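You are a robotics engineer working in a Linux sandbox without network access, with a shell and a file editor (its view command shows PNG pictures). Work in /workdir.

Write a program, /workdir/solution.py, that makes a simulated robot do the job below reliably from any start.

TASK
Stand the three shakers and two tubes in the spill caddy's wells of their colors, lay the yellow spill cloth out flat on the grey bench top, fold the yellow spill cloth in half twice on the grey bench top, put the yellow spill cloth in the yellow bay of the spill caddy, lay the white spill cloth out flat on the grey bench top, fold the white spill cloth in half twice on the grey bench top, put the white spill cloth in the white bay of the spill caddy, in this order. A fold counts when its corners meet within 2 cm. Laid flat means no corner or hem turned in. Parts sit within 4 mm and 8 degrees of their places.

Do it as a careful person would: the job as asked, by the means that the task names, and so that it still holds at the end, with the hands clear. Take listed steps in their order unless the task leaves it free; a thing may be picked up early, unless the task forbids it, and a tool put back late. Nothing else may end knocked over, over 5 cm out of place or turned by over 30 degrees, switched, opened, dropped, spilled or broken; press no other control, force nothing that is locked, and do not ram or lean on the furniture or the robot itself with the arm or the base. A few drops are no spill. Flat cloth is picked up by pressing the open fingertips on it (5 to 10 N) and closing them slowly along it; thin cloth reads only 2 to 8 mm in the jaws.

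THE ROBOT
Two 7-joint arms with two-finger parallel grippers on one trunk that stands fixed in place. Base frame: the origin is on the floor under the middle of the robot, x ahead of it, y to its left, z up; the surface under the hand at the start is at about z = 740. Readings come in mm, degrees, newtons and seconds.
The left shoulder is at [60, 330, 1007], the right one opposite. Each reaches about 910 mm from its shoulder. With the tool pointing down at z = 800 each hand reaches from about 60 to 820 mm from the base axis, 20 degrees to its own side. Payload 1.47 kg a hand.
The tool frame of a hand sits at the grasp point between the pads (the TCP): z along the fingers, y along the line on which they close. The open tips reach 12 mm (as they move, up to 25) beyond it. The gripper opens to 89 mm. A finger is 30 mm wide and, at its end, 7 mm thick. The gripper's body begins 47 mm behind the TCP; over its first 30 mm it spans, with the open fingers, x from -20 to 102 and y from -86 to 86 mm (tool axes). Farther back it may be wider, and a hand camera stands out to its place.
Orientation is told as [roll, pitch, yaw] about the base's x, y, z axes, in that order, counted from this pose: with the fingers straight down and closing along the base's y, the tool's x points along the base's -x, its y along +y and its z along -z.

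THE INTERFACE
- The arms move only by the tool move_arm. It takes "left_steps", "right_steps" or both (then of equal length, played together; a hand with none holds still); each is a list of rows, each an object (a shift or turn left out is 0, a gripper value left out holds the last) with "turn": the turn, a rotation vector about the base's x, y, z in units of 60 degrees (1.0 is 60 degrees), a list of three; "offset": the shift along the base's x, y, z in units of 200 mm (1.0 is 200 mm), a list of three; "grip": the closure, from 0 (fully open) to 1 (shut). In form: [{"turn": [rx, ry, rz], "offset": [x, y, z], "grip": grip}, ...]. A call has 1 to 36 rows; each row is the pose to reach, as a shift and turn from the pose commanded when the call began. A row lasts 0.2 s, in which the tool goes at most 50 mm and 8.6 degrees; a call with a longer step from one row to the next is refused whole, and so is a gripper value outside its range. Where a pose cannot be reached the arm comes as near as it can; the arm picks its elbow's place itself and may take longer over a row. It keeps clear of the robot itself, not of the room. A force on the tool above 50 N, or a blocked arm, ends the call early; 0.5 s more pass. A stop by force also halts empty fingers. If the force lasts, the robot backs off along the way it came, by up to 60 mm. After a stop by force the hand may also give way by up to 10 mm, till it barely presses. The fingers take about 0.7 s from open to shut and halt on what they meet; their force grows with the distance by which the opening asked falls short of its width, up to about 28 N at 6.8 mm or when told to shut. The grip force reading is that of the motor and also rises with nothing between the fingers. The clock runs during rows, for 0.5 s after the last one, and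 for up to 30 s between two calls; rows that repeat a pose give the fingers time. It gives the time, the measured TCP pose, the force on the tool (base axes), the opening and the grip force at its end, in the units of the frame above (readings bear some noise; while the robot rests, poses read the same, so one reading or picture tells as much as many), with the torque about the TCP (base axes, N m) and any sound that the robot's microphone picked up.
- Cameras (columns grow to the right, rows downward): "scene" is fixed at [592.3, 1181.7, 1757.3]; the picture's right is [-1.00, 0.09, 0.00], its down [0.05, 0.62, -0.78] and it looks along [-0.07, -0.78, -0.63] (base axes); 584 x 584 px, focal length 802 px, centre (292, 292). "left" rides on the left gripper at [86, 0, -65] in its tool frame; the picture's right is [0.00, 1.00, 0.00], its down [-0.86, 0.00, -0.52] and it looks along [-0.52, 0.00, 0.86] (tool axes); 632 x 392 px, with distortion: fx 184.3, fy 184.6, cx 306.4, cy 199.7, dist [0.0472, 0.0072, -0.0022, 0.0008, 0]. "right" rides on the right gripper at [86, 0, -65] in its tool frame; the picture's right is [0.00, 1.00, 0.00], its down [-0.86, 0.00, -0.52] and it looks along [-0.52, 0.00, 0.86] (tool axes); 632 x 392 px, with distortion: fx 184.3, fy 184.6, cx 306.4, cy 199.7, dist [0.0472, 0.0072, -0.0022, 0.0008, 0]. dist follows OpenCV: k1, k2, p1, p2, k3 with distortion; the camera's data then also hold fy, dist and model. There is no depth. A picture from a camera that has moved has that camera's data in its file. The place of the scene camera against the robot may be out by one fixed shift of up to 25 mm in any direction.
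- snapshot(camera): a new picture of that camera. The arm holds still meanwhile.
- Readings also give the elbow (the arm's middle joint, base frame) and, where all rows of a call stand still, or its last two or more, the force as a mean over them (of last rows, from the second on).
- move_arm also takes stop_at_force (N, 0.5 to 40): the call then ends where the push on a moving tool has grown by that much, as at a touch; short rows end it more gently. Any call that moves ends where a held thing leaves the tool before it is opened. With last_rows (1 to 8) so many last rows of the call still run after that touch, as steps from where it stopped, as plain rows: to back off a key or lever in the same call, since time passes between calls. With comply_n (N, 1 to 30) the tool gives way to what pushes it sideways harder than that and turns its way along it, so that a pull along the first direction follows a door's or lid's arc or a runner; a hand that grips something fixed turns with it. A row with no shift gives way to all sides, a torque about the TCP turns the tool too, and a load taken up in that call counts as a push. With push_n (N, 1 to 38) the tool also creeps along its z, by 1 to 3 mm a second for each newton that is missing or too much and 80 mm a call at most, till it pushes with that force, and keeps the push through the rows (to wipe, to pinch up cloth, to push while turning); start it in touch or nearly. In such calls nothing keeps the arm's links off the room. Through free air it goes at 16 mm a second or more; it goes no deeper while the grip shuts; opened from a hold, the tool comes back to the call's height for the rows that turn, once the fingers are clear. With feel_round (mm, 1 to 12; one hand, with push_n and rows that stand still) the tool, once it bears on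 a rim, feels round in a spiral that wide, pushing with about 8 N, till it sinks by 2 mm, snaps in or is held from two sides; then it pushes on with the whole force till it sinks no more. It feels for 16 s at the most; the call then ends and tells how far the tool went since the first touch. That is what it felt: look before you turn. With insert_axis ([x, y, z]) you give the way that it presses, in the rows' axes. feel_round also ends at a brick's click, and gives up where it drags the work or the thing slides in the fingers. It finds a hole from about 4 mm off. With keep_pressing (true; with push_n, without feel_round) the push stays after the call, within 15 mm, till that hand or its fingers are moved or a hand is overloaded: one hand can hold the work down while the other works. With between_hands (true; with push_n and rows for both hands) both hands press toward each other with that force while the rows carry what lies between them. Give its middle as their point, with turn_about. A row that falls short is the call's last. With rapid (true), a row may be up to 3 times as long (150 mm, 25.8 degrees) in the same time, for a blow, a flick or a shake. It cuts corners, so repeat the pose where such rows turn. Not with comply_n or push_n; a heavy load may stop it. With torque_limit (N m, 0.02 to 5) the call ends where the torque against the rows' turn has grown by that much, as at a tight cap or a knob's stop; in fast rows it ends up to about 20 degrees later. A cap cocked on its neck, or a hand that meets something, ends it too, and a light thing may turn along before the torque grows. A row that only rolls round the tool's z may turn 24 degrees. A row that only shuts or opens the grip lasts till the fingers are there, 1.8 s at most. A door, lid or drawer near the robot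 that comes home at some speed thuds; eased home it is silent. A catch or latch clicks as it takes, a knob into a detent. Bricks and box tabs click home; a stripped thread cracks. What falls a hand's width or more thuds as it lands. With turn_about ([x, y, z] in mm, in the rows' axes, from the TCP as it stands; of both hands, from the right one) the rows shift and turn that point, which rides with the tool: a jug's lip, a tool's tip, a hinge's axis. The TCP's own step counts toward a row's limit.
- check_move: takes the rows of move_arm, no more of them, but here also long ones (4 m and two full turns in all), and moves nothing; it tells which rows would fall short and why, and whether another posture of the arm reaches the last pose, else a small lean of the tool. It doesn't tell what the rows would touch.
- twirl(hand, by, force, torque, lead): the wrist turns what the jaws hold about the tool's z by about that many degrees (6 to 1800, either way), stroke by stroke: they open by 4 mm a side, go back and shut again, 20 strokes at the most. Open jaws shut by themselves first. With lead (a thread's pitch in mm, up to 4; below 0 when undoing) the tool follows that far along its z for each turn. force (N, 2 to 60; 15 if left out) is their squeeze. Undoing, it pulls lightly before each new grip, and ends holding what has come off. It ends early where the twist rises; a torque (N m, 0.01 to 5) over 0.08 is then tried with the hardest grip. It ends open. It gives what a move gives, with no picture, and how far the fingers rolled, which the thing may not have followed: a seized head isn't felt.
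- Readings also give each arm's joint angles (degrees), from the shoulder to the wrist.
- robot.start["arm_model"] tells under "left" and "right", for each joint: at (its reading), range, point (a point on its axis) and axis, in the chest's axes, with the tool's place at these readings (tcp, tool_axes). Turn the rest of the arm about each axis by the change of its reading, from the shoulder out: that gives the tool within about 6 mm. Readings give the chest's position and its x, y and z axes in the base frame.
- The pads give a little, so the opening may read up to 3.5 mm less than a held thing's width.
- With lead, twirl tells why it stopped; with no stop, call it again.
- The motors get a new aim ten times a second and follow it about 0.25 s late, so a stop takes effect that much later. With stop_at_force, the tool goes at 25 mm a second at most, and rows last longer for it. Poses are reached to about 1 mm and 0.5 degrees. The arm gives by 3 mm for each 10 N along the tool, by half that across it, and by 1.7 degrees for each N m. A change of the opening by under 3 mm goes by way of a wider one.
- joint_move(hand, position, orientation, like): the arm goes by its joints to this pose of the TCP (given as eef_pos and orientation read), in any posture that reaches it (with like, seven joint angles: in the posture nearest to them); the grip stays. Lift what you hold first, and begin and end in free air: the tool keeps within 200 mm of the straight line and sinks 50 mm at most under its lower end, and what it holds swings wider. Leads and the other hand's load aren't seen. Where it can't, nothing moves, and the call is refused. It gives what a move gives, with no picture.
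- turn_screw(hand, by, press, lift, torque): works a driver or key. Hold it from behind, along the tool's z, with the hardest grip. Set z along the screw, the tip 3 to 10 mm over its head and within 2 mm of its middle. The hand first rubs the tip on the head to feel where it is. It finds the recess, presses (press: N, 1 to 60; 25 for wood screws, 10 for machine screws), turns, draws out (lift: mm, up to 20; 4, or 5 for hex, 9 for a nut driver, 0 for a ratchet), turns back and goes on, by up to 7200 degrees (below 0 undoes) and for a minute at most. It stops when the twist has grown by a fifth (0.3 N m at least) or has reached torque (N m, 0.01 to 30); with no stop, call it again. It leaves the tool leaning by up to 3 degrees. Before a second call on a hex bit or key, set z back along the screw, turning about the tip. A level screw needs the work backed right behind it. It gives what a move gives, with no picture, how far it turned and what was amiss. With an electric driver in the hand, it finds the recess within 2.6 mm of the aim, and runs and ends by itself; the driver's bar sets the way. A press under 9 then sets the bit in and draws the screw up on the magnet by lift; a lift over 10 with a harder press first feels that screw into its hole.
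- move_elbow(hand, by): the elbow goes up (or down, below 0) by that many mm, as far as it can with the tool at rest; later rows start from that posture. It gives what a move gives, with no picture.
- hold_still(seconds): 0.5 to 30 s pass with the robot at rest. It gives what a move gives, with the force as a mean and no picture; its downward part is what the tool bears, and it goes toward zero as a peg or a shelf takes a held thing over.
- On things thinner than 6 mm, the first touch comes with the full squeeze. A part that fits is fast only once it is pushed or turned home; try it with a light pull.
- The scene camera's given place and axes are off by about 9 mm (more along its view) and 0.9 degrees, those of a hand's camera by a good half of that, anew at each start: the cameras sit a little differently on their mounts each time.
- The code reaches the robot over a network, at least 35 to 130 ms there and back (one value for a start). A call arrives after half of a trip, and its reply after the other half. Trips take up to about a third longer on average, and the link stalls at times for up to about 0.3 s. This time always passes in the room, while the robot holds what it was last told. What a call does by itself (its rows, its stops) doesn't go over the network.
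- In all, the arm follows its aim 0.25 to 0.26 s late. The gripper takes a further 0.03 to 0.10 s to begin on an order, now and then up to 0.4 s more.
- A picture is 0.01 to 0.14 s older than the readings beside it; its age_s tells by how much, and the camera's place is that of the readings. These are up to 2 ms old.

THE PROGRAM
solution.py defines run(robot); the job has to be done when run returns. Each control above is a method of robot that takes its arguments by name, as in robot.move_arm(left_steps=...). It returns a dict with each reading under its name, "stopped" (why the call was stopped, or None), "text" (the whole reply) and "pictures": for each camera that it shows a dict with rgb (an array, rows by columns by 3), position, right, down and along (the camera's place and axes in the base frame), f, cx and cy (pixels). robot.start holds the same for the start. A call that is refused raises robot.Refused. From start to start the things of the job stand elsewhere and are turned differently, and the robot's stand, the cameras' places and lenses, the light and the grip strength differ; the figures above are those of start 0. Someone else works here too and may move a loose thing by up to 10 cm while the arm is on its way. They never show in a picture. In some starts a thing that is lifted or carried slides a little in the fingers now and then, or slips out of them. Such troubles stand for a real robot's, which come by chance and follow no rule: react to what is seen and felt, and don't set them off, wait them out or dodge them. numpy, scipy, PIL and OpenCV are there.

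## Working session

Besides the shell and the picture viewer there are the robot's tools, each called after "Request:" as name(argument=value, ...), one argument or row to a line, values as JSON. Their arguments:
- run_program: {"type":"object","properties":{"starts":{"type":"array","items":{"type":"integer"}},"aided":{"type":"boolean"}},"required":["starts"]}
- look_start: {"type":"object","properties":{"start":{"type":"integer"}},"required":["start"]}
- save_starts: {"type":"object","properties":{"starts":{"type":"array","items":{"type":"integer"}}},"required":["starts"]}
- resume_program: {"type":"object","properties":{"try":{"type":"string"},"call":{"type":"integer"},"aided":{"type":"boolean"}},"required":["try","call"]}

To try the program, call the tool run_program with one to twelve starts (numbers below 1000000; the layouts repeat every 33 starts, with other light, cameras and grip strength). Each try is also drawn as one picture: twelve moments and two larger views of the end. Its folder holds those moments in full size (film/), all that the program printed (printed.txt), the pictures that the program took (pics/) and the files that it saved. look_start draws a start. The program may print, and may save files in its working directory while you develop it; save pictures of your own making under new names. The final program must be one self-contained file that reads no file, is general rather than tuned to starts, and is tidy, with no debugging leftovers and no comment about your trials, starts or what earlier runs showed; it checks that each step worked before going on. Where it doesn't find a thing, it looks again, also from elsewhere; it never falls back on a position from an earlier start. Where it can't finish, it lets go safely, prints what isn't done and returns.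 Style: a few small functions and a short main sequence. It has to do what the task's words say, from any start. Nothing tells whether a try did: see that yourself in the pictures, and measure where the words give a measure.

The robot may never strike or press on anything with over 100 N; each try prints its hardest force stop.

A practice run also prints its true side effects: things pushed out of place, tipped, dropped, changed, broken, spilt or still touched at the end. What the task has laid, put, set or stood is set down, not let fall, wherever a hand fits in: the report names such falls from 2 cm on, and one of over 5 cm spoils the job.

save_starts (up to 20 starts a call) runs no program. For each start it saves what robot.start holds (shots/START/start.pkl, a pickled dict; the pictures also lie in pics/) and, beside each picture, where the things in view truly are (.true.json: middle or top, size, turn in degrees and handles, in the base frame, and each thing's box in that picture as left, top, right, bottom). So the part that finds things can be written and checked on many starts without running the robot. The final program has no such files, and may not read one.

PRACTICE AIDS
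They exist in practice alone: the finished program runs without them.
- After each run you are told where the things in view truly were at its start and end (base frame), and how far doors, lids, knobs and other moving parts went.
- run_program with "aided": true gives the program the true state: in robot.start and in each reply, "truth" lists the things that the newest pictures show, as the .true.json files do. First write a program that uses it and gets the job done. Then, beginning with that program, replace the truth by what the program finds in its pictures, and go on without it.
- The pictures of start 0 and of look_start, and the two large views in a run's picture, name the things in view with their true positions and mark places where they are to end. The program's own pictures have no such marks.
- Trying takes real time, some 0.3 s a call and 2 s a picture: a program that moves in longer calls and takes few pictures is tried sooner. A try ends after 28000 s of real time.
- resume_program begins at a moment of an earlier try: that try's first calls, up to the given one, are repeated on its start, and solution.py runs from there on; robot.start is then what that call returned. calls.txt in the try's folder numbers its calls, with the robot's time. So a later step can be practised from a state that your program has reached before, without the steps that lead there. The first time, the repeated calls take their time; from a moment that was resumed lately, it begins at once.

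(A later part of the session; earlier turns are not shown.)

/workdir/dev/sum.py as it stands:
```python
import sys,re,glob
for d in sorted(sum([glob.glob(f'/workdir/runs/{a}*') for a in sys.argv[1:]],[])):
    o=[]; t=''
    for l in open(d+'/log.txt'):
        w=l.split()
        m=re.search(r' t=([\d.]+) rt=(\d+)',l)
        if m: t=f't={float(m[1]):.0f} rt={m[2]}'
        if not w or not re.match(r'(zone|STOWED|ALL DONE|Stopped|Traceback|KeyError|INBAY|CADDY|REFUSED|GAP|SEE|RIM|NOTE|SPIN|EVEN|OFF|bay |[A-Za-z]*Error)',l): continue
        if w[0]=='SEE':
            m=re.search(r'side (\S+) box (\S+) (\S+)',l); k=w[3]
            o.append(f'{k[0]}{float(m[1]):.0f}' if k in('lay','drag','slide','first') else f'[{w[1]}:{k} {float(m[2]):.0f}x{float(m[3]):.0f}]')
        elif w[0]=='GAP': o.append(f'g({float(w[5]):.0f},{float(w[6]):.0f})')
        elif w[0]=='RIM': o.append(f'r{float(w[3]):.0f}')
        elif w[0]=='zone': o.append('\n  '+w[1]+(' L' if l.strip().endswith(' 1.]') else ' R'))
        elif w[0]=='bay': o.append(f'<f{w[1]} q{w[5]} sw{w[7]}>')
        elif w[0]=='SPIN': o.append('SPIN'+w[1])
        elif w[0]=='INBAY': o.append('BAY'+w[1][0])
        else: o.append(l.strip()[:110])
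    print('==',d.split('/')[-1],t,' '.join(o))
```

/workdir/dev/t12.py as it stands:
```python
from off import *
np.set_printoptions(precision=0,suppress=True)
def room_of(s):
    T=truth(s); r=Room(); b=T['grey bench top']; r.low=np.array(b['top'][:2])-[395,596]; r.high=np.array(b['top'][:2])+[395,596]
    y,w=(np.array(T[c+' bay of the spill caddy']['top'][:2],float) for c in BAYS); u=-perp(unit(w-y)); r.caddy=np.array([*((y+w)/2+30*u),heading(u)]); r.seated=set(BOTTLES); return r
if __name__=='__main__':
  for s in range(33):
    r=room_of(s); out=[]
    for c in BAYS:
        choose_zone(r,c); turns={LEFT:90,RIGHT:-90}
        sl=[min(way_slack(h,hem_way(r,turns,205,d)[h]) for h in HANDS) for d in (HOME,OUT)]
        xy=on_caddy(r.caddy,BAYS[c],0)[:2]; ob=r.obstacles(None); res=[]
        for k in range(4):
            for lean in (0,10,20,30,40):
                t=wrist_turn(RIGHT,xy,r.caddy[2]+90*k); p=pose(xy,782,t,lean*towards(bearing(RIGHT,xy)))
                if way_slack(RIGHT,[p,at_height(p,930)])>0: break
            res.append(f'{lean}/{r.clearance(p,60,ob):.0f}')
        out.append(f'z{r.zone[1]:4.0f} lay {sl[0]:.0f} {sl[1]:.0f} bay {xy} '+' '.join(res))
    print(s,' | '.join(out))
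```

```bash
cd /workdir && cp dev/final_027.py solution.py && cat dev/dbg.py | head -60; python3 dev/sum.py 028 | cut -c1-420
```

```text
"""wraps the robot for logging; redirects prints to log.txt"""
import sys,os,time,json,traceback,numpy as np
class Spy:
    def __init__(s,robot):
        s.r=robot; s.Refused=robot.Refused; s.start=robot.start; s.n=0; s.t=0; s.t0=time.time(); s.truth={}; s.quiet=False; s.stop=1e12
        s.keep(robot.start)
        s.out=sys.stdout; sys.stdout=open('log.txt','w',buffering=1)
    def keep(s,r):
        for t in r.get('truth',[]): s.truth[t['name']]=t
    def __getattr__(s,name):
        def call(**kw):
            if time.time()>s.stop: raise KeyError('time is up')
            try: r=getattr(s.r,name)(**kw)
            except s.Refused as e: print('REFUSED',name,str(e)[:200]); raise
            s.n+=1; s.keep(r); s.t=r.get('t',s.t)
            if name=='snapshot': print(f'   #{s.n} snap',(sorted(__import__('glob').glob('pics/*.png')) or [kw['camera']])[-1]); return r
            hs=[h for h in ('left','right') if h+'_steps' in kw or kw.get('hand')==h]
            o={k:v for k,v in kw.items() if not k.endswith('_steps')}
            if 't' in r:
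                print(f"   #{s.n} t={r['t']} rt={time.time()-s.t0:.0f}",name if name!='move_arm' else '',o or '',*[f"{h[0].upper()}{len(kw.get(h+'_steps',[]))} {r[h+'_eef_pos']} {r[h+'_orientation']} F{r[h+'_contact_force']} w{r[h+'_opening']} g{r[h+'_grip_force']} J{[round(j) for j in r[h+'_joint angles']]} E{[round(j) for j in r[h+'_elbow']]}" for h in hs])
            for l in r['text'].split('\n'):
                if not l.startswith(('t:','left_','right_','chest','left joints','right joints')): print('   TEXT',l[:260])
            return r
        return call
def start_no(): return int(os.getcwd().split('start')[-1])
== 028_start396 t=3162 rt=3546 
  yellow R f151 s170 l168 l215 l236 l228 l244 [7:fold1 256x129] g(-1,-1) g(-2,4) r9 [8:fold2 133x129] g(10,3) SPIN80 [9:spin 132x129] g(12,4) OFF -1 r11 <f90 q135 sw23> BAYT g(8,1) STOWED yellow 
  white R f154 s161 l157 l222 l242 [15:fold1 251x130] g(-2,-0) g(-2,4) r16 [16:fold2 132x128] g(20,4) EVEN swing -0 r11 [17:even 130x130] g(18,2) OFF 4 EVEN swing 0 r12 [18:even 136x131] g(17,0) OFF 6 EVEN swing -0 r12 [19:even 133x131] g(20,-0) OFF -4 EVEN swing -0 r13 [20:even 135x132] g(18,-0) OFF -3 EVEN swing 100 r13 [21:even 137x134] g(17,1) OFF -4 EVEN swing 50 r13 [22:even 135x132] g(15,0) OFF -2 
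  white R f128 d188 l237 l234 l241 [28:fold1 260x127] g(-2,-1) g(-0,12) [29:fold1 261x127] l229 l217 l243 l241 [34:fold1 253x133] g(-3,-1) g(-1,4) r9 [35:fold2 130x128] g(17,10) EVEN swing 0 r12 [36:even 132x130] g(8,-1) OFF 3 SPIN60 [37:spin 129x129] g(12,1) OFF -0 r12 <f90 q135 sw44> BAYT g(8,-1) STOWED white NOTE redo yellow 
  yellow R f172 l169 l184 l243 [42:fold1 255x129] g(-2,-1) g(-1,2) r13 [43:fold2 135x134] g(30,-2) EVEN swing 100 r11 [44:even 136x133] g(14,-1) OFF 15 r13 <f90 q-135 sw86> BAYT g(12,0) STOWED yellow NOTE redo white 
  white R f176 l164 l137 NOTE cloth lost [432.  20.] [614.2  91.2] l140 s145 l193 l243 [52:fold1 274x127] [53:fold1 274x128] l168 l188 l134 s141 d139 l194 l222 l241 l241 l243 [64:fold1 253x130] g(-3,-1) g(-0,7) r8 [65:fold2 131x128] g(10,3) SPIN80 [66:spin 130x127] g(14,3) OFF -3 r10 <f90 q135 sw33> BAYT g(16,0) 
  white R f220 l238 l243 [70:fold1 255x130] g(-4,1) g(-1,5) r8 [71:fold2 132x128] g(9,4) SPIN80 [72:spin 131x128] g(15,4) OFF -2 r12 <f90 q135 sw31> BAYT g(12,-1) STOWED white ALL DONE
== 028_start403 t=2651 rt=2804 
  yellow R f148 s181 l189 l198 l193 l243 [6:fold1 257x128] g(-1,-3) g(-2,8) r9 [7:fold2 134x128] g(13,3) SPIN60 [8:spin 134x128] g(14,3) OFF -3 r11 <f90 q135 sw34> BAYT g(7,0) STOWED yellow 
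  white R f148 s164 l238 l244 [13:fold1 257x135] g(-2,0) g(-2,-0) r9 [14:fold2 138x125] g(7,34) 
  white R f126 d153 l203 l240 l235 l245 [21:fold1 255x129] g(-3,-2) g(-2,5) r14 [22:fold2 131x128] g(16,2) EVEN swing 0 r11 [23:even 132x130] g(12,-2) OFF 7 SPIN60 [24:spin 131x130] g(13,-1) OFF -0 r12 <f90 q135 sw28> BAYT g(15,-2) STOWED white NOTE redo yellow 
  yellow R f137 d154 d152 l189 l197 l242 l244 [32:fold1 261x126] g(-2,8) g(-5,28) [33:fold1 261x125] l244 l243 [36:fold1 256x128] g(-3,-1) g(-3,6) r14 [37:fold2 135x130] g(26,1) EVEN swing -0 r11 [38:even 134x134] g(20,-2) OFF 3 EVEN swing 0 r14 [39:even 137x134] g(19,-2) OFF -1 EVEN swing 0 r14 [40:even 136x135] g(21,-3) OFF -7 
  yellow R f129 d157 d166 l163 l239 l244 [47:fold1 258x128] g(-2,-2) g(-1,10) r9 [48:fold2 133x130] g(8,6) SPIN80 [49:spin 132x130] g(11,4) OFF -3 r11 <f90 q135 sw15> BAYT g(12,5) STOWED yellow NOTE redo white 
  white R f202 l243 [52:fold1 256x125] g(-2,2) g(-4,35) [53:fold1 256x125] l244 l244 l241 [57:fold1 265x140] [58:fold1 265x141] l243 l242 l241 [62:fold1 254x130] g(-2,1) g(-2,5) r8 [63:fold2 129x126] g(9,10) SPIN80 [64:spin 130x130] g(12,9) OFF -4 r11 <f90 q135 sw16> BAYT g(11,2) STOWED white ALL DONE
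== 028_start405 t=3120 rt=3328 
  yellow R f154 NOTE cloth lost [436. 114.] None s164 s214 l239 l234 l242 [6:fold1 259x129] g(-2,-1) g(-1,7) r8 [7:fold2 136x128] g(7,7) SPIN20 [8:spin 136x129] g(8,6) OFF -2 r11 <f-90 q135 sw-28> BAYT g(10,12) 
  yellow R f131 d156 l178 l192 l237 l239 l242 [16:fold1 258x129] g(-4,-1) g(2,34) [17:fold1 258x129] l242 l240 l241 l243 [22:fold1 258x129] g(-3,-2) g(-2,10) r7 [23:fold2 136x128] g(25,17) EVEN swing 100 r12 [24:even 134x132] g(15,15) OFF 3 EVEN swing 0 r12 [25:even 135x134] g(11,11) OFF 4 EVEN swing 0 r11 [26:even 134x133] g(8,4) OFF -4 SPIN-80 [27:spin 136x132] g(9,3) OFF 1 r11 <f-90 q135 sw-34> BAYT g(11,0) STOWED
  white L f148 s165 d146 d121 d167 l203 l241 l242 [36:fold1 261x130] g(-1,-1) g(11,-1) r9 [37:fold2 136x130] g(22,37) 
  white L f128 d174 l191 l190 l170 l203 l231 l242 [46:fold1 255x126] g(-1,-0) g(30,-2) [47:fold1 254x127] l241 l242 l244 [51:fold1 255x130] g(0,-0) g(4,0) r16 [52:fold2 131x127] g(7,35) 
  white L f125 d152 l169 l205 l241 [58:fold1 262x132] g(-1,-1) g(11,-1) r9 [59:fold2 139x129] g(34,24) 
  white L f126 d157 l245 [63:fold1 266x129] [64:fold1 265x129] l240 l244 [67:fold1 257x128] g(-0,-1) g(8,1) r9 [68:fold2 130x128] g(3,16) r12 <f90 q-135 sw-20> BAYT g(-1,13) STOWED white BAYT g(12,1) NOTE redo white 
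  white L f165 l172 l220 l242 [73:fold1 257x128] g(-1,-1) g(5,-1) r8 [74:fold2 133x126] g(5,11) r12 <f90 q-135 sw-31> BAYT g(-1,5) STOWED white ALL DONE
== 028_start415 t=1240 rt=1300 
  yellow R f150 s176 l149 l153 l169 l206 l236 l236 l244 [9:fold1 255x132] g(-2,2) g(-2,6) r12 [10:fold2 135x130] g(9,6) r12 <f-90 q-45 sw-18> BAYT g(9,0) STOWED yellow 
  white R f141 s166 l229 l243 [15:fold1 254x129] g(-2,-1) g(-1,3) r15 [16:fold2 133x130] g(20,-1) EVEN swing 100 r11 [17:even 132x132] g(15,-0) OFF -3 EVEN swing 0 r12 [18:even 135x132] g(9,-1) OFF 4 SPIN-40 [19:spin 136x133] g(10,-1) OFF 1 r12 <f90 q45 sw3> BAYT g(8,-2) STOWED white BAYT g(8,0) BAYT g(7,-2) ALL DONE
== 028_start418 t=1763 rt=1881 
  yellow R f147 s168 l163 l165 l201 l242 [6:fold1 257x130] g(-2,-2) g(-2,9) r8 [7:fold2 133x129] g(10,-0) SPIN60 [8:spin 132x130] g(12,0) OFF -2 r12 <f90 q135 sw56> BAYT g(23,10) 
  yellow R f172 l169 l245 [12:fold1 254x128] g(-2,-1) g(-6,30) [13:fold1 254x128] l245 l238 l243 l245 [18:fold1 256x129] g(-2,-2) g(-2,4) r12 [19:fold2 136x134] g(30,-1) EVEN swing 100 r11 [20:even 145x137] g(17,-2) OFF 4 EVEN swing -0 r10 [21:even 145x138] g(14,-2) OFF -10 r10 <f90 q-135 sw114> BAYT g(10,0) STOWED yellow 
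  white R f128 s168 l240 l243 [26:fold1 255x129] g(-2,-1) g(-1,5) r14 [27:fold2 133x128] g(10,3) SPIN-180 [28:spin 134x128] g(16,4) OFF 0 r11 <f90 q-135 sw29> BAYT g(13,1) STOWED white Traceback (most recent call last): Stopped, because not in their wells: blue, orange. Not done: the last check of the caddy.
== 028_start420 t=1121 rt=1154 
  yellow R f148 s226 l241 l241 [4:fold1 256x129] g(-2,-1) g(-2,4) r8 [5:fold2 136x128] g(9,4) r12 <f-90 q-45 sw-30> BAYT g(8,-1) STOWED yellow 
  white R f138 s167 l175 l243 [10:fold1 257x130] g(-2,-2) g(-2,6) r9 [11:fold2 138x132] g(36,-1) 
  white R f130 d158 l194 l241 l245 [17:fold1 264x166] [18:fold1 264x166] l243 l243 [21:fold1 255x128] g(-2,-1) g(-2,3) r8 [22:fold2 135x127] g(9,5) SPIN60 [23:spin 134x126] g(12,6) OFF -1 r10 <f90 q45 sw-11> BAYT g(9,-2) STOWED white BAYT g(8,-1) BAYT g(12,-2) ALL DONE
== 028_start421 t=762 rt=830 
  yellow R f151 s184 l193 l242 [4:fold1 255x129] g(-1,-0) g(-2,4) r7 [5:fold2 134x128] g(10,5) SPIN120 [6:spin 134x128] g(14,5) OFF -3 r12 <f90 q135 sw8> BAYT g(14,5) STOWED yellow 
  white R f157 s161 l168 l243 [11:fold1 255x128] g(-3,-2) g(-2,5) r8 [12:fold2 133x127] g(11,1) SPIN160 [13:spin 133x129] g(16,-0) OFF -6 r10 <f90 q-135 sw58> BAYT g(8,1) STOWED white BAYT g(14,5) BAYT g(8,-1) ALL DONE
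== 028_start423 t=1313 rt=1418 
  yellow R f148 s214 l241 l240 l229 l243 [6:fold1 254x129] g(-2,-1) g(-2,5) r8 [7:fold2 132x128] g(12,5) r11 <f-90 q135 sw32> BAYT g(11,-0) STOWED yellow 
  white R f138 s166 l162 s159 l234 l237 l238 l240 l241 l241 [18:fold1 273x126] [19:fold1 273x126] l244 l242 [22:fold1 252x130] g(-2,-1) g(-1,3) r12 [23:fold2 130x128] g(18,0) EVEN swing 100 r11 [24:even 131x128] g(25,2) OFF -1 EVEN swing 100 r12 [25:even 129x129] g(17,2) OFF -1 EVEN swing 0 r14 [26:even 131x129] g(15,-1) OFF -3 EVEN swing 0 r13 [27:even 131x128] g(14,-0) OFF 1 SPIN-140 [28:spin 135x127] g(14,2) OFF 3
== 028_start425 t=3833 rt=4187 
  yellow R f151 s171 l164 l166 l167 l166 l164 l176 l178 l184 l243 l239 l244 [13:fold1 256x130] g(-2,-1) g(-2,6) r8 [14:fold2 134x130] g(12,2) SPIN60 [15:spin 133x130] g(14,2) OFF -2 r12 <f90 q-135 sw36> BAYT g(24,10) 
  yellow R f155 l179 l242 [19:fold1 258x129] g(-3,-2) g(-2,10) r9 [20:fold2 140x128] g(36,14) 
  yellow R f131 d173 l190 l184 l155 l169 l169 l223 l240 l223 l242 [32:fold1 258x144] [33:fold1 259x144] l183 l179 l185 l181 l244 l242 l242 [41:fold1 262x127] g(-3,0) g(-2,14) [42:fold1 263x126] l182 l174 l185 l198 l242 l242 [49:fold1 255x130] g(-2,0) g(-2,4) r8 [50:fold2 135x128] g(11,4) SPIN80 [51:spin 133x128] g(17,4) OFF -2 r11 <f90 q-135 sw25> BAYT g(18,6) 
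  yellow R f172 d166 d169 l194 l230 l240 l241 l244 [60:fold1 258x130] g(-2,-2) g(-0,5) r9 [61:fold2 135x129] g(9,4) SPIN80 [62:spin 135x128] g(12,4) OFF -2 r12 <f90 q-135 sw24> BAYT g(11,2) STOWED yellow 
  white R f144 s165 l158 l177 l172 l226 l242 [70:fold1 253x131] g(-4,0) g(-1,6) r9 [71:fold2 129x128] g(11,2) r12 <f-90 q135 sw9> BAYT g(17,-2) 
  white R f179 l171 l175 l171 l220 l241 l241 [79:fold1 277x141] [80:fold1 276x141] l247 l242 [83:fold1 253x129] g(-3,-1) g(-1,5) r16 [84:fold2 134x127] g(16,3) EVEN swing -0 r11 [85:even 133x130] g(12,0) OFF 2 r11 <f-90 q135 sw13> BAYT g(16,-2) STOWED white BAYT g(11,3) BAYT g(16,-2) ALL DONE
== 028_start426 t=1243 rt=1319 
  yellow R f149 s228 l232 l244 [4:fold1 258x129] g(-2,-0) g(0,11) r8 [5:fold2 135x129] g(6,5) SPIN100 [6:spin 135x128] g(8,5) OFF -2 r11 <f90 q135 sw-1> BAYT g(9,5) STOWED yellow 
  white R f149 s173 l230 l244 [11:fold1 254x129] g(-1,-1) g(-2,6) r8 [12:fold2 131x128] g(15,4) EVEN swing 0 r10 [13:even 131x128] g(8,-1) OFF 5 SPIN60 [14:spin 131x127] g(12,0) OFF -2 r11 <f90 q135 sw37> BAYT g(17,-1) 
  white R f172 d148 l157 l172 l166 l244 [21:fold1 255x129] g(-2,-2) g(-2,4) r15 [22:fold2 132x127] g(20,2) EVEN swing 100 r11 [23:even 131x129] g(15,0) OFF -1 r12 <f90 q-135 sw91> BAYT g(12,1) STOWED white BAYT g(10,5) BAYT g(12,0) ALL DONE
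== 028_start427 t=1275 rt=1432 
  yellow R f153 s181 l178 l213 l242 [5:fold1 259x130] g(-3,-1) g(-1,8) r8 [6:fold2 135x128] g(8,4) SPIN120 [7:spin 134x128] g(12,4) OFF -2 r10 <f90 q135 sw4> BAYT g(10,5) STOWED yellow 
  white R f145 s167 l167 l157 l148 l148 l140 l157 l157 l185 l199 l243 l241 [21:fold1 272x126] [22:fold1 272x126] l244 l244 [25:fold1 256x128] g(-2,-0) g(0,6) r8 [26:fold2 135x126] g(7,1) SPIN80 [27:spin 134x128] g(13,2) OFF -2 r11 <f90 q135 sw38> BAYT g(7,-2) STOWED white BAYT g(10,6) BAYT g(8,-1) ALL DONE
== 028_start428 t=1035 rt=1188 
  yellow R f150 s217 l208 l243 [4:fold1 256x129] g(-1,-1) g(-2,6) r9 [5:fold2 134x128] g(12,7) SPIN-60 [6:spin 135x129] g(12,7) OFF 3 r11 <f-90 q135 sw-11> BAYT g(12,2) STOWED yellow 
  white R f138 s167 l171 l235 l234 l243 [13:fold1 269x126] [14:fold1 268x126] l242 l244 [17:fold1 254x129] g(-2,-1) g(-1,5) r14 [18:fold2 130x127] g(18,4) EVEN swing -0 r11 [19:even 136x128] g(15,-1) OFF 0 EVEN swing 100 r14 [20:even 136x130] g(17,-0) OFF 1 EVEN swing 100 r14 [21:even 137x127] g(12,-0) OFF 2 r13 <f90 q45 sw4> BAYT g(11,-1) STOWED white BAYT g(12,4) BAYT g(10,-1) ALL DONE
```

```bash
cd /workdir/runs/028_start418 && n=$(grep -n 'STOWED white' log.txt | cut -d: -f1); tail -n +$n log.txt | head -60 | cut -c1-230; echo ...; tail -n +$n log.txt | grep -v '^   ' | cut -c1-200 | awk 'NR>8' | head -30; tail -n +$n log.txt | grep TEXT | cut -c1-200 | sort | uniq -c | sort -rn | head
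```

```text
STOWED white
   #611 t=1409.0 rt=1551   R9 [285.6, -309.2, 904.1] [-1.8, 22.8, -173.5] F[-1.2, 0.2, 0.1] w89.0 g0.1 J[28, -95, -36, 183, -43, 71, 24] E[-187, -501, 1026]
   TEXT right hand out of reach, approached as far as the arm can: row 7 (row 7: joint 2, 4 at its end (1 is at the shoulder); short by 10.0 mm and 1.0 degrees)
   TEXT the right forearm leant on something, up to 72 N
   TEXT hardest press of base, trunk or arm so far: 70 N
   TEXT stops so far: 3
   TEXT stopped in row 7 (right hand): the arm was blocked; the commanded pose is now the measured one
   #612 snap pics/672_right.png
   #613 t=1411.1 rt=1552   R4 [284.4, -314.9, 901.4] [-0.6, 22.2, -174.2] F[0.0, 0.6, 0.4] w89.0 g0.0 J[28, -95, -36, 183, -45, 72, 25] E[-185, -498, 1028]
   TEXT the right forearm leant on something, up to 60 N
   TEXT hardest press of base, trunk or arm so far: 70 N
   TEXT stops so far: 4
   TEXT stopped in row 1 (right hand): the arm was blocked (forearm on something outside); the commanded pose is now the measured one
   #614 snap pics/674_right.png
   #615 t=1412.5 rt=1553   R5 [283.5, -318.1, 898.8] [-0.1, 21.7, -174.7] F[0.3, -0.8, 0.0] w89.0 g0.1 J[28, -95, -36, 183, -45, 72, 26] E[-185, -498, 1028]
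   TEXT the right forearm leant on something, up to 60 N
   TEXT hardest press of base, trunk or arm so far: 70 N
   TEXT stops so far: 5
   TEXT stopped in row 1 (right hand): the arm was blocked (forearm on something outside); the commanded pose is now the measured one
   #616 snap pics/676_right.png
   #617 t=1415.3 rt=1555   R7 [282.4, -318.2, 896.3] [-0.2, 21.2, -175.1] F[-0.3, 0.3, -0.4] w89.0 g0.2 J[28, -94, -37, 183, -46, 73, 26] E[-188, -500, 1027]
   TEXT the right forearm leant on something, up to 59 N
   TEXT hardest press of base, trunk or arm so far: 70 N
   TEXT stops so far: 6
   TEXT stopped in row 1 (right hand): the arm was blocked (forearm on something outside); the commanded pose is now the measured one
   #618 snap pics/679_right.png
   #619 t=1416.5 rt=1556   R9 [281.6, -318.0, 895.1] [-0.4, 21.0, -175.4] F[-1.1, 0.4, 0.1] w89.0 g0.1 J[28, -94, -37, 183, -46, 73, 27] E[-188, -500, 1027]
   TEXT the right forearm leant on something, up to 60 N
   TEXT hardest press of base, trunk or arm so far: 70 N
   TEXT stops so far: 7
   TEXT stopped in row 2 (right hand): the arm was blocked (forearm on something outside); the commanded pose is now the measured one
   #620 snap pics/681_right.png
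   #621 t=1418.9 rt=1557   R3 [279.0, -322.0, 892.2] [0.3, 20.1, -176.1] F[0.7, 0.0, -1.0] w89.0 g0.1 J[28, -94, -38, 183, -47, 74, 28] E[-180, -500, 1028]
   TEXT the right forearm leant on something, up to 63 N
   TEXT hardest press of base, trunk or arm so far: 70 N
   TEXT stops so far: 8
   TEXT stopped in row 3 (right hand): the arm was blocked; the commanded pose is now the measured one
   #622 t=1421.1 rt=1558   L9 [403.8, 450.2, 1030.6] [0.5, 0.2, -180.0] F[0.2, 0.4, 0.5] w88.9 g0.1 J[-27, -23, 6, 128, 3, 74, -22] E[6, 296, 1298] R9 [277.9, -323.4, 887.7] [0.4, 19.4, -176.3] F[0.4, 0.5, 0.1] w89.0 g0.0 J[28, -9
   TEXT the right forearm leant on something, up to 66 N
   TEXT hardest press of base, trunk or arm so far: 70 N
   TEXT stops so far: 9
   TEXT stopped in row 2 (right hand): the arm was blocked (forearm on something outside); the commanded pose is now the measured one
   #623 snap pics/684_left.png
   #624 snap pics/685_right.png
   #625 t=1423.4 rt=1560   L13 [403.3, 450.2, 1030.2] [0.7, 0.1, -180.0] F[-0.5, -0.2, -0.5] w88.9 g0.0 J[-27, -22, 6, 128, 3, 74, -22] E[6, 296, 1298] R13 [275.9, -326.2, 885.5] [0.9, 18.8, -176.7] F[-1.1, -1.0, -0.5] w89.0 g0.2 
   TEXT the right forearm leant on something, up to 59 N
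   TEXT hardest press of base, trunk or arm so far: 70 N
   TEXT stops so far: 10
   TEXT stopped in row 1 (right hand): the arm was blocked (forearm on something outside); the commanded pose is now the measured one
   #626 snap pics/687_left.png
   #627 snap pics/688_right.png
   #628 t=1425.1 rt=1562   L12 [403.8, 450.4, 1030.5] [0.8, 0.0, -179.9] F[-0.4, 0.4, -0.2] w88.9 g0.1 J[-27, -22, 6, 128, 3, 74, -22] E[6, 298, 1300] R12 [275.0, -326.9, 882.8] [0.9, 18.4, -176.9] F[0.3, 0.0, 0.3] w89.0 g0.0 J[28
   TEXT the right forearm leant on something, up to 60 N
   TEXT hardest press of base, trunk or arm so far: 70 N
   TEXT stops so far: 11
   TEXT stopped in row 1 (right hand): the arm was blocked (forearm on something outside); the commanded pose is now the measured one
   #629 snap pics/690_left.png
   #630 snap pics/691_right.png
transfer None {'blue': array([266.6, 449.2, 168. ]), 'orange': array([266.6, 449.2, 168. ])} None
   #631 t=1430.6 rt=1568   R7 [272.3, -330.6, 879.8] [1.5, 17.6, -177.8] F[-0.5, 0.1, -0.9] w89.0 g0.1 J[28, -94, -39, 183, -49, 76, 30] E[-184, -500, 1028]
...
fallen orange [ 257.5 -182.6  272. ] 0.3260851204395294 left [ 257.5 -182.6  767.   -88.     0.    -0. ]
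transfer None {'blue': array([432.3, 559.3,   0. ]), 'orange': array([432.3, 559.3,   0. ])} None
fallen blue [541.8 578.3 272. ] 0.11543891578912735 left [542.8 548.8 771.  -88.   -1.   30. ]
transfer None {'blue': None, 'orange': array([432.7, 559.1,   0. ])} None
fallen orange [524.8 578.1 252. ] 0.10502412170171738 left [ 515.7  550.1  771.  -108.     9.3   28.5]
transfer None {'blue': None, 'orange': None} None
transfer None {'blue': None, 'orange': None} None
transfer None {'blue': None, 'orange': None} None
transfer None {'blue': None, 'orange': None} None
transfer None {'blue': array([ 255.6, -449. ,    0. ]), 'orange': array([ 255.6, -449. ,    0. ])} None
fallen blue [ 276.2 -481.4  260. ] 0.29208847880363464 right [ 276.2 -481.4  767.    80.     0.    -0. ]
transfer None {'blue': None, 'orange': None} None
transfer None {'blue': None, 'orange': None} None
transfer None {'blue': None, 'orange': None} None
transfer None {'blue': None, 'orange': None} None
transfer None {'blue': None, 'orange': None} None
transfer None {'blue': None, 'orange': None} None
transfer None {'blue': None, 'orange': None} None
transfer None {'blue': None, 'orange': None} None
transfer None {'blue': None, 'orange': None} None
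transfer None {'blue': None, 'orange': None} None
transfer None {'blue': None, 'orange': None} None
transfer None {'blue': array([537.6, 533.8,  96. ]), 'orange': array([537.6, 533.8,  96. ])} None
fallen blue [538.2 578.8 300. ] 0.09931224584579468 left [538.2 578.8 767.  -60.    0.    0. ]
transfer None {'blue': None, 'orange': None} None
transfer None {'blue': None, 'orange': None} None
transfer None {'blue': None, 'orange': None} None
transfer None {'blue': None, 'orange': array([291.2, 528.7, 248. ])} None
fallen orange [440.2 536.6 180. ] 0.22344273328781128 left [440.2 536.6 767.  180.    0.    0. ]
transfer None {'blue': None, 'orange': None} None
    138    TEXT hardest press of base, trunk or arm so far: 70 N
    104    TEXT stopped in row 1 (right hand): the arm was blocked (forearm on something outside); the commanded pose is now the measured one
     46    TEXT stopped in row 2 (right hand): the arm was blocked (forearm on something outside); the commanded pose is now the measured one
     26    TEXT the right forearm leant on something, up to 60 N
     20    TEXT the right forearm leant on something, up to 59 N
     19    TEXT the right forearm leant on something, up to 63 N
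     13    TEXT hardest press of base, trunk or arm so far: 93 N
     11    TEXT the right forearm leant on something, up to 64 N
     10    TEXT the right forearm leant on something, up to 62 N
     10    TEXT the right forearm leant on something, up to 58 N
```

```bash
cd /workdir/runs/028_start418 && n=$(grep -n 'STOWED white' log.txt | cut -d: -f1); head -n $n log.txt | tail -34 | cut -c1-215; cd ..; echo; echo "blocked/leant texts in all dev runs:"; grep -l 'leant on\|arm was blocked' 02[0-8]_start*/log.txt
```

```text
   TEXT stops so far: 2
RIM 62.0 4 11.0 28.4
   #600 t=1382.5 rt=1508   R14 [487.7, 198.9, 891.1] [0.4, -0.6, -138.8] F[-0.2, 0.8, -0.4] w9.4 g26.2 J[45, 50, 11, 56, -9, 75, 14] E[233, -139, 1153]
   TEXT hardest press of base, trunk or arm so far: 32 N
   TEXT stops so far: 2
   #601 t=1388.1 rt=1520   R25 [327.6, -338.1, 990.3] [0.3, -0.1, -109.7] F[0.4, -0.8, 0.3] w9.4 g26.0 J[17, -44, -15, 149, -11, 75, -61] E[-98, -392, 1253]
   TEXT hardest press of base, trunk or arm so far: 32 N
   TEXT stops so far: 2
   #602 t=1389.2 rt=1523 move_elbow {'hand': 'right', 'by': 150} R0 [327.8, -337.9, 990.2] [0.3, -0.1, -109.8] F[0.1, -0.6, 0.2] w9.4 g26.6 J[8, -43, -8, 149, -6, 74, -66] E[-97, -359, 1259]
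   TEXT right hand out of reach, approached as far as the arm can: row 1
   TEXT hardest press of base, trunk or arm so far: 32 N
   TEXT stops so far: 2
   #603 snap pics/663_right.png
bay 90 cost 1.6 quarter -135 swing 29 [ 330.3 -337.   901.2   70.3    0.     0. ]
   #604 t=1394.9 rt=1537   R23 [444.4, -376.7, 784.4] [-15.0, -0.1, -109.6] F[-0.8, -0.3, 3.3] w9.4 g25.1 J[9, 14, -17, 132, 9, 50, -86] E[182, -329, 1279]
   TEXT hardest press of base, trunk or arm so far: 32 N
   TEXT stops so far: 2
   #605 t=1397.1 rt=1541   R7 [461.6, -384.7, 781.7] [-14.9, 0.0, -109.6] F[0.3, 0.4, 0.5] w50.2 g0.0 J[8, 17, -17, 128, 10, 51, -87] E[195, -328, 1272]
   TEXT hardest press of base, trunk or arm so far: 32 N
   TEXT stops so far: 2
   #606 t=1399.0 rt=1543   R6 [472.6, -389.8, 919.2] [-0.1, 0.2, -109.7] F[-0.6, -0.9, 0.1] w50.2 g0.0 J[9, -7, -17, 132, -2, 54, -77] E[78, -344, 1302]
   TEXT hardest press of base, trunk or arm so far: 32 N
   TEXT stops so far: 2
   #607 t=1402.2 rt=1544   R13 [334.4, -357.3, 945.4] [0.1, 14.2, 174.7] F[-0.7, -0.7, 0.2] w89.0 g0.0 J[-6, -54, 1, 166, 1, 54, -1] E[-143, -303, 1221]
   TEXT hardest press of base, trunk or arm so far: 32 N
   TEXT stops so far: 2
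   #608 snap pics/668_right.png
INBAY True (array([ 404.3, -368.1]), array([-0.6,  0.8]), 140.078125, 129.65826416015625) 128.5282070208715
   #609 t=1404.8 rt=1546   R9 [465.8, -379.9, 822.6] [-0.1, 16.8, 169.7] F[0.5, 0.0, -0.7] w89.0 g0.2 J[-10, -3, 3, 155, -3, 11, 6] E[96, -330, 1303]
   TEXT hardest press of base, trunk or arm so far: 32 N
   TEXT stops so far: 2
   #610 snap pics/670_right.png
GAP bay 140 130 short 13.1 1.1 gap 13.1
STOWED white

blocked/leant texts in all dev runs:
020_start154/log.txt
021_start160/log.txt
024_start283/log.txt
025_start319/log.txt
028_start418/log.txt
```

```bash
cd /workdir/runs && for f in 020_start154 021_start160 024_start283 025_start319 028_start418; do echo "== $f"; grep -B2 'leant on\|arm was blocked' $f/log.txt | grep -v 'so far\|^--' | head -7 | cut -c1-200; done; python3 - <<'E'
import glob,re,collections,numpy as np
rows=collections.defaultdict(list)
for f in glob.glob('/workdir/runs/02[3468]_start*/log.txt'):
    n=int(f.split('start')[1].split('/')[0])
    if n==418: continue
    for m in re.finditer(r'([LR])\d+ \[([^\]]*)\] \[([^\]]*)\] F\S+ \S+ \S+ w\S+ g\S+ J\[([^\]]*)\] E\[([^\]]*)\]',open(f).read()):
        e=[int(x) for x in m[5].split(',')]; rows[n%33].append((e[0],m[1],m[2],m[3]))
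for k in sorted(rows): 
    r=sorted(rows[k]); print(k,len(r),r[0],'| n<-150:',sum(x[0]<-150 for x in r),'n<-120:',sum(x[0]<-120 for x in r))
E
```

```text
== 020_start154
   #463 t=1005.7 rt=1811   R9 [238.7, -350.2, 875.3] [1.1, 11.9, -173.5] F[-0.1, -0.1, 0.6] w88.9 g0.0 J[28, -105, -43, 182, -48, 93, 22] E[-182, -500, 966]
   TEXT right hand out of reach, approached as far as the arm can: row 6 (row 6: joint 2, 4 at its end (1 is at the shoulder); short by 11.0 mm and 1.0 degrees)
   TEXT the right forearm leant on something, up to 62 N
   TEXT stopped in row 6 (right hand): the arm was blocked; the commanded pose is now the measured one
== 021_start160
   #164 t=330.1 rt=339   L18 [397.6, 372.9, 1029.1] [0.7, -0.3, -179.5] F[-2.1, 12.9, -6.3] w86.4 g0.0 J[-25, -28, 14, 132, 7, 76, -14] E[-18, 277, 1290]
   TEXT left hand out of reach, approached as far as the arm can: row 1 (row 1: the arm would meet the other arm; short by 13.0 mm and 7.0 degrees)
   TEXT the right wrist leant on something, up to 18 N
   #165 snap pics/200_left.png
   #166 t=332.9 rt=342   L16 [398.1, 363.7, 1016.8] [6.9, 0.3, -172.8] F[1.4, 0.2, -2.4] w88.6 g0.1 J[-105, -75, 51, 128, 57, 115, -56] E[167, 74, 1111]
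   TEXT the right wrist leant on something, up to 32 N
   TEXT stopped in row 3 (right hand): the arm was blocked (hand on the other arm); the commanded pose is now the measured one
== 024_start283
GAP fold1 252 129 short 4.1 -0.7 gap 4.1
   #504 t=1143.7 rt=1671   R13 [398.4, -445.0, 1027.0] [-0.3, 0.3, 179.8] F[-0.1, -0.1, -0.3] w89.1 g0.0 J[58, -52, -53, 127, -39, 90, 18] E[-16, -533, 1212]
   TEXT the right forearm leant on something, up to 17 N
   TEXT stopped in row 13 (right hand): the arm was blocked (forearm on something outside); the commanded pose is now the measured one
   #505 t=1147.4 rt=1674   L16 [533.2, -30.8, 879.9] [0.2, 0.0, 179.9] F[0.4, -0.7, 0.2] w54.9 g0.0 J[23, 30, 18, 93, -10, 59, 43] E[228, 242, 1237]
   TEXT the right forearm leant on something, up to 11 N
   #506 t=1149.2 rt=1674   L6 [534.1, -32.8, 790.2] [-4.8, 0.0, 179.9] F[-0.3, 0.2, 0.2] w54.9 g0.0 J[27, 39, 14, 92, -16, 54, 48] E[254, 216, 1203]
== 025_start319
   #271 t=581.5 rt=831   R6 [243.8, -109.5, 919.2] [-0.2, 0.2, -110.0] F[0.7, -0.2, 0.8] w50.6 g0.0 J[69, -36, -18, 156, -12, 60, -10] E[28, -456, 1272]
   #272 t=583.7 rt=832   R7 [250.6, -140.4, 973.0] [1.7, 6.5, -124.9] F[0.5, 0.3, -1.0] w88.3 g0.1 J[56, -49, -9, 156, -9, 66, -2] E[-38, -491, 1237]
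   TEXT the right forearm leant on something, up to 29 N
   TEXT stopped in row 4 (right hand): the arm was blocked (forearm on something outside); the commanded pose is now the measured one
   #314 t=667.4 rt=968   R7 [251.7, -145.0, 978.8] [2.0, 7.2, -126.3] F[-0.7, 0.2, 0.2] w89.1 g0.2 J[55, -51, -8, 156, -9, 67, -1] E[-45, -494, 1235]
   TEXT the right forearm leant on something, up to 29 N
   TEXT stopped in row 4 (right hand): the arm was blocked (forearm on something outside); the commanded pose is now the measured one
== 028_start418
   #276 t=606.1 rt=636   R6 [293.7, 118.2, 910.4] [0.4, 0.5, 89.9] F[0.6, -0.5, 0.6] w50.2 g0.1 J[72, 11, -10, 114, 2, 57, 151] E[101, -233, 1286]
   #277 t=609.3 rt=638   R15 [405.5, -283.5, 941.8] [-1.7, 12.3, 172.6] F[0.1, 0.3, 0.4] w88.8 g0.0 J[54, -42, -42, 152, -37, 55, 45] E[-11, -484, 1251]
   TEXT the right forearm leant on something, up to 23 N
   TEXT stopped in row 14 (right hand): the arm was blocked; the commanded pose is now the measured one
zone yellow [410. 118.] [510. 103.] [ 0. -1.]
   #279 t=612.5 rt=640   R11 [368.3, 68.8, 1036.7] [0.1, 14.2, -128.1] F[-0.3, -0.6, 0.3] w88.8 g0.0 J[95, -8, -41, 116, -7, 56, 6] E[94, -327, 1302]
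   TEXT the right forearm leant on something, up to 9 N
0 3255 (-216, 'R', '260.6, -325.4, 945.8', '0.1, 14.1, -178.9') | n<-150: 25 n<-120: 49
1 3085 (-164, 'R', '317.4, -386.6, 944.8', '0.1, 14.2, 167.5') | n<-150: 1 n<-120: 10
2 998 (-142, 'L', '271.2, 195.3, 1003.3', '-0.2, 0.2, -89.9') | n<-150: 0 n<-120: 8
3 1151 (-133, 'L', '347.1, 320.6, 1069.9', '0.0, 13.9, -179.9') | n<-150: 0 n<-120: 1
4 417 (-131, 'L', '351.1, 319.4, 1071.3', '-0.1, 14.3, 179.8') | n<-150: 0 n<-120: 1
7 3492 (-217, 'R', '265.3, -319.3, 946.4', '-0.2, 13.8, -177.2') | n<-150: 4 n<-120: 14
9 3076 (-169, 'R', '316.4, -314.7, 948.1', '-0.1, 14.1, -177.0') | n<-150: 13 n<-120: 79
10 1800 (-132, 'L', '350.2, 321.5, 1070.3', '0.0, 14.3, 180.0') | n<-150: 0 n<-120: 5
12 3366 (-131, 'L', '349.3, 319.6, 1069.7', '0.2, 14.1, -180.0') | n<-150: 0 n<-120: 4
13 2706 (-187, 'R', '317.6, -379.0, 888.1', '-12.6, 24.1, 140.5') | n<-150: 3 n<-120: 27
16 1106 (-132, 'L', '348.2, 319.2, 1072.2', '0.0, 14.1, 179.7') | n<-150: 0 n<-120: 2
17 836 (-131, 'L', '350.2, 318.8, 1069.9', '-0.1, 14.2, 179.9') | n<-150: 0 n<-120: 1
19 1254 (-134, 'L', '346.1, 319.2, 1070.2', '-0.2, 14.3, 179.7') | n<-150: 0 n<-120: 4
20 2299 (-132, 'L', '348.0, 322.4, 1071.5', '-0.3, 14.0, 179.7') | n<-150: 0 n<-120: 4
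21 3069 (-217, 'L', '192.5, 436.9, 1035.8', '0.0, 14.2, -141.9') | n<-150: 180 n<-120: 225
23 2142 (-132, 'L', '349.2, 321.1, 1068.5', '-0.1, 14.2, -180.0') | n<-150: 0 n<-120: 2
24 569 (-214, 'R', '266.1, -347.5, 945.5', '0.1, 13.8, 175.3') | n<-150: 3 n<-120: 10
25 1434 (-174, 'R', '290.9, -425.8, 946.5', '0.1, 13.9, 157.4') | n<-150: 1 n<-120: 4
26 1362 (-134, 'L', '349.2, 320.1, 1070.4', '0.0, 14.2, -180.0') | n<-150: 0 n<-120: 3
27 679 (-128, 'L', '350.9, 318.8, 1072.6', '-0.1, 14.1, -179.9') | n<-150: 0 n<-120: 1
28 1201 (-147, 'L', '236.0, 190.6, 902.5', '0.1, 0.0, -89.8') | n<-150: 0 n<-120: 34
29 3077 (-184, 'R', '293.8, -280.1, 945.2', '0.0, 14.1, -167.9') | n<-150: 11 n<-120: 31
30 590 (-159, 'R', '314.9, -305.5, 945.7', '0.0, 13.9, -174.6') | n<-150: 4 n<-120: 8
31 689 (-194, 'R', '282.2, -393.1, 897.1', '-3.7, 15.6, 142.2') | n<-150: 4 n<-120: 11
32 526 (-152, 'R', '292.5, -456.1, 946.7', '-0.1, 14.0, 151.8') | n<-150: 1 n<-120: 3
```

```bash
cd /workdir
wc -l dev/mock.py; cat dev/mock.py | cut -c1-220; python3 - <<'E'
import glob,re,collections,numpy as np
rows=collections.defaultdict(list); wall={}
for f in glob.glob('/workdir/runs/02[3468]_start*/log.txt'):
    n=int(f.split('start')[1].split('/')[0]); s=open(f).read()
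    m=re.search(r'bench \[\s*(\S+)\s+(\S+?)\s*\]',s)
    if not m: continue
    wall[n%33]=float(m[2])
    if n==418: s=s[:s.index('STOWED white')]
    for m in re.finditer(r'R\d+ \[([^\]]*)\] \[([^\]]*)\] F\S+ \S+ \S+ w\S+ g\S+ J\[([^\]]*)\] E\[([^\]]*)\]',s):
        e=[int(x) for x in m[4].split(',')]; rows[n%33].append((e[1],m[1],m[3]))
for k in sorted(rows,key=lambda k:-wall[k])[:12]: 
    r=sorted(rows[k]); print(k,'low y',wall[k],len(r),r[0],'| n<-480:',sum(x[0]<-480 for x in r),'n<-450:',sum(x[0]<-450 for x in r))
print(sorted((r[0],k) for k in rows for r in rows[k])[:12])
E
```

```text
40 dev/mock.py
from off import *
from t12 import room_of

class Fake:
    class Refused(Exception): pass
    def __init__(s):
        s.P={h:PARKED[h][:3].copy() for h in HANDS}; s.A={h:tool_axes(PARKED[h]) for h in HANDS}; s.w={h:88.6 for h in HANDS}; s.t={h:0. for h in HANDS}; s.low=[]; s.n=0; s.start=s.reply()
    def reply(s):
        r={'stopped':None,'text':'','t':0}
        for h in HANDS:
            r[h+'_eef_pos']=s.P[h].tolist(); r[h+'_orientation']=Rotation.from_matrix(s.A[h]*[-1,1,-1]).as_euler('xyz',degrees=True).tolist()
            r[h+'_joint angles']=[0]*6+[SIDE[h]*(s.t[h]-bearing(h,s.P[h]))]; r[h+'_opening']=max(s.w[h],6); r[h+'_contact_force']=[0,0,0]; r[h+'_moment']=[0,0,0]; r[h+'_grip_force']=0; r[h+'_elbow']=(shoulder(h)+[0,90*(s
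        return r
    def move_arm(s,**kw):
        s.n+=1
        for h in HANDS:
            rows=kw.get(h+'_steps')
            if not rows: continue
            assert len(rows)<=36; P0,A0=s.P[h].copy(),s.A[h].copy()
            for r in rows:
                P=P0+200*np.array(r.get('offset',[0,0,0])); A=Rotation.from_rotvec(60*np.array(r.get('turn',[0,0,0])),degrees=True).as_matrix()@A0
                assert np.linalg.norm(P-s.P[h])<=50 and np.degrees(Rotation.from_matrix(A@s.A[h].T).magnitude())<=8.6,(P,s.P[h])
                s.P[h],s.A[h]=P,A; s.w[h]=88.6*(1-r['grip']) if 'grip' in r else s.w[h]
                lean=unit(A[:2,2])*math.degrees(math.acos(np.clip(-A[2,2],-1,1))); t=-heading(tool_axes(pose((0,0),0,0,lean)).T@A[:,0]); s.t[h]+=wrap(t-s.t[h])
                p=np.array([*P,s.t[h],*lean]); sl=slack(h,p)
                if sl<0: s.low.append((h,p.round(),round(sl)))
        return s.reply()
    def move_elbow(s,**kw): return s.reply()
    def joint_move(s,**kw): return s.reply()
    def snapshot(s,camera):
        p=load(f'/workdir/shots/0/pics/000_{camera}.png').picture; A=s.A[camera]@np.array([[0,-.8558,-.5172],[1,0,0],[0,-.5172,.8558]])
        p.update(position=s.P[camera]+s.A[camera]@CAMERA_IN_TOOL,right=A[:,0],down=A[:,1],along=A[:,2]); return {'pictures':{camera:p}}
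def outline_of(run,k,shift=None):
    L=[l for l in open(f'/workdir/runs/{run}/log.txt') if l.startswith('SEE')][k]; f=glob.glob(f'/workdir/runs/{run}/o_{k:02d}*')[0]; im=cv2.imread(f); c=np.array([float(x) for x in L.split('[')[1].split(']')[0].split()]
    g=Grid.around(c if shift is None else shift,210,1.25); rgb=im[::-1,::-1,::-1].astype('f4')+1
    m=(yellowness(rgb) if 'yellow' in f else whiteness(rgb))>.45
    if 'white' in f and 'first' in L: m[:,int(168+(65/1.25)):]=False
    return Outline(biggest_blob(ndimage.binary_opening(ndimage.binary_fill_holes(ndimage.binary_closing(m,iterations=3)))),g),im,g
def rect(c,a,b,t=0):
    g=Grid.around(c,200,1.5); d=g.xy-c; return Outline((abs(d@towards(t))<a/2)&(abs(d@perp(towards(t)))<b/2),g)
22 low y -586.0 420 (-484, '384.4, -264.8, 970.2', '61, -40, -38, 144, -32, 71, 59') | n<-480: 2 n<-450: 3
19 low y -646.0 753 (-533, '398.4, -445.0, 1027.0', '58, -52, -53, 127, -39, 90, 18') | n<-480: 2 n<-450: 3
26 low y -650.0 766 (-516, '400.4, -450.8, 1030.1', '55, -48, -53, 126, -36, 88, 15') | n<-480: 2 n<-450: 4
13 low y -686.0 1558 (-616, '290.5, -308.1, 945.5', '68, -94, -40, 165, -52, 96, 50') | n<-480: 8 n<-450: 10
0 low y -690.0 1959 (-540, '400.2, -450.9, 1026.9', '61, -54, -55, 126, -41, 92, 19') | n<-480: 18 n<-450: 26
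28 low y -694.0 731 (-564, '399.0, -450.6, 1030.5', '-115, 59, 126, 125, -45, 96, 23') | n<-480: 3 n<-450: 5
2 low y -698.0 672 (-438, '460.0, -399.0, 1079.5', '35, -36, -36, 130, -23, 64, 9') | n<-480: 0 n<-450: 0
29 low y -706.0 1777 (-563, '400.4, -449.4, 1030.0', '66, -59, -55, 125, -45, 96, 24') | n<-480: 5 n<-450: 9
25 low y -726.0 855 (-464, '328.0, -61.4, 1003.9', '90, -35, -42, 137, -18, 62, -30') | n<-480: 0 n<-450: 1
7 low y -726.0 2091 (-543, '399.6, -448.9, 1028.7', '61, -55, -54, 126, -42, 92, 20') | n<-480: 6 n<-450: 11
23 low y -730.0 1252 (-539, '399.1, -449.6, 1028.4', '60, -54, -54, 126, -41, 92, 19') | n<-480: 4 n<-450: 4
21 low y -738.0 1673 (-540, '400.0, -448.1, 1030.2', '61, -54, -54, 126, -41, 92, 19') | n<-480: 4 n<-450: 8
[(-616, 13), (-615, 30), (-578, 24), (-576, 9), (-573, 31), (-567, 20), (-564, 28), (-563, 13), (-563, 29), (-561, 27), (-561, 32), (-558, 9)]
```

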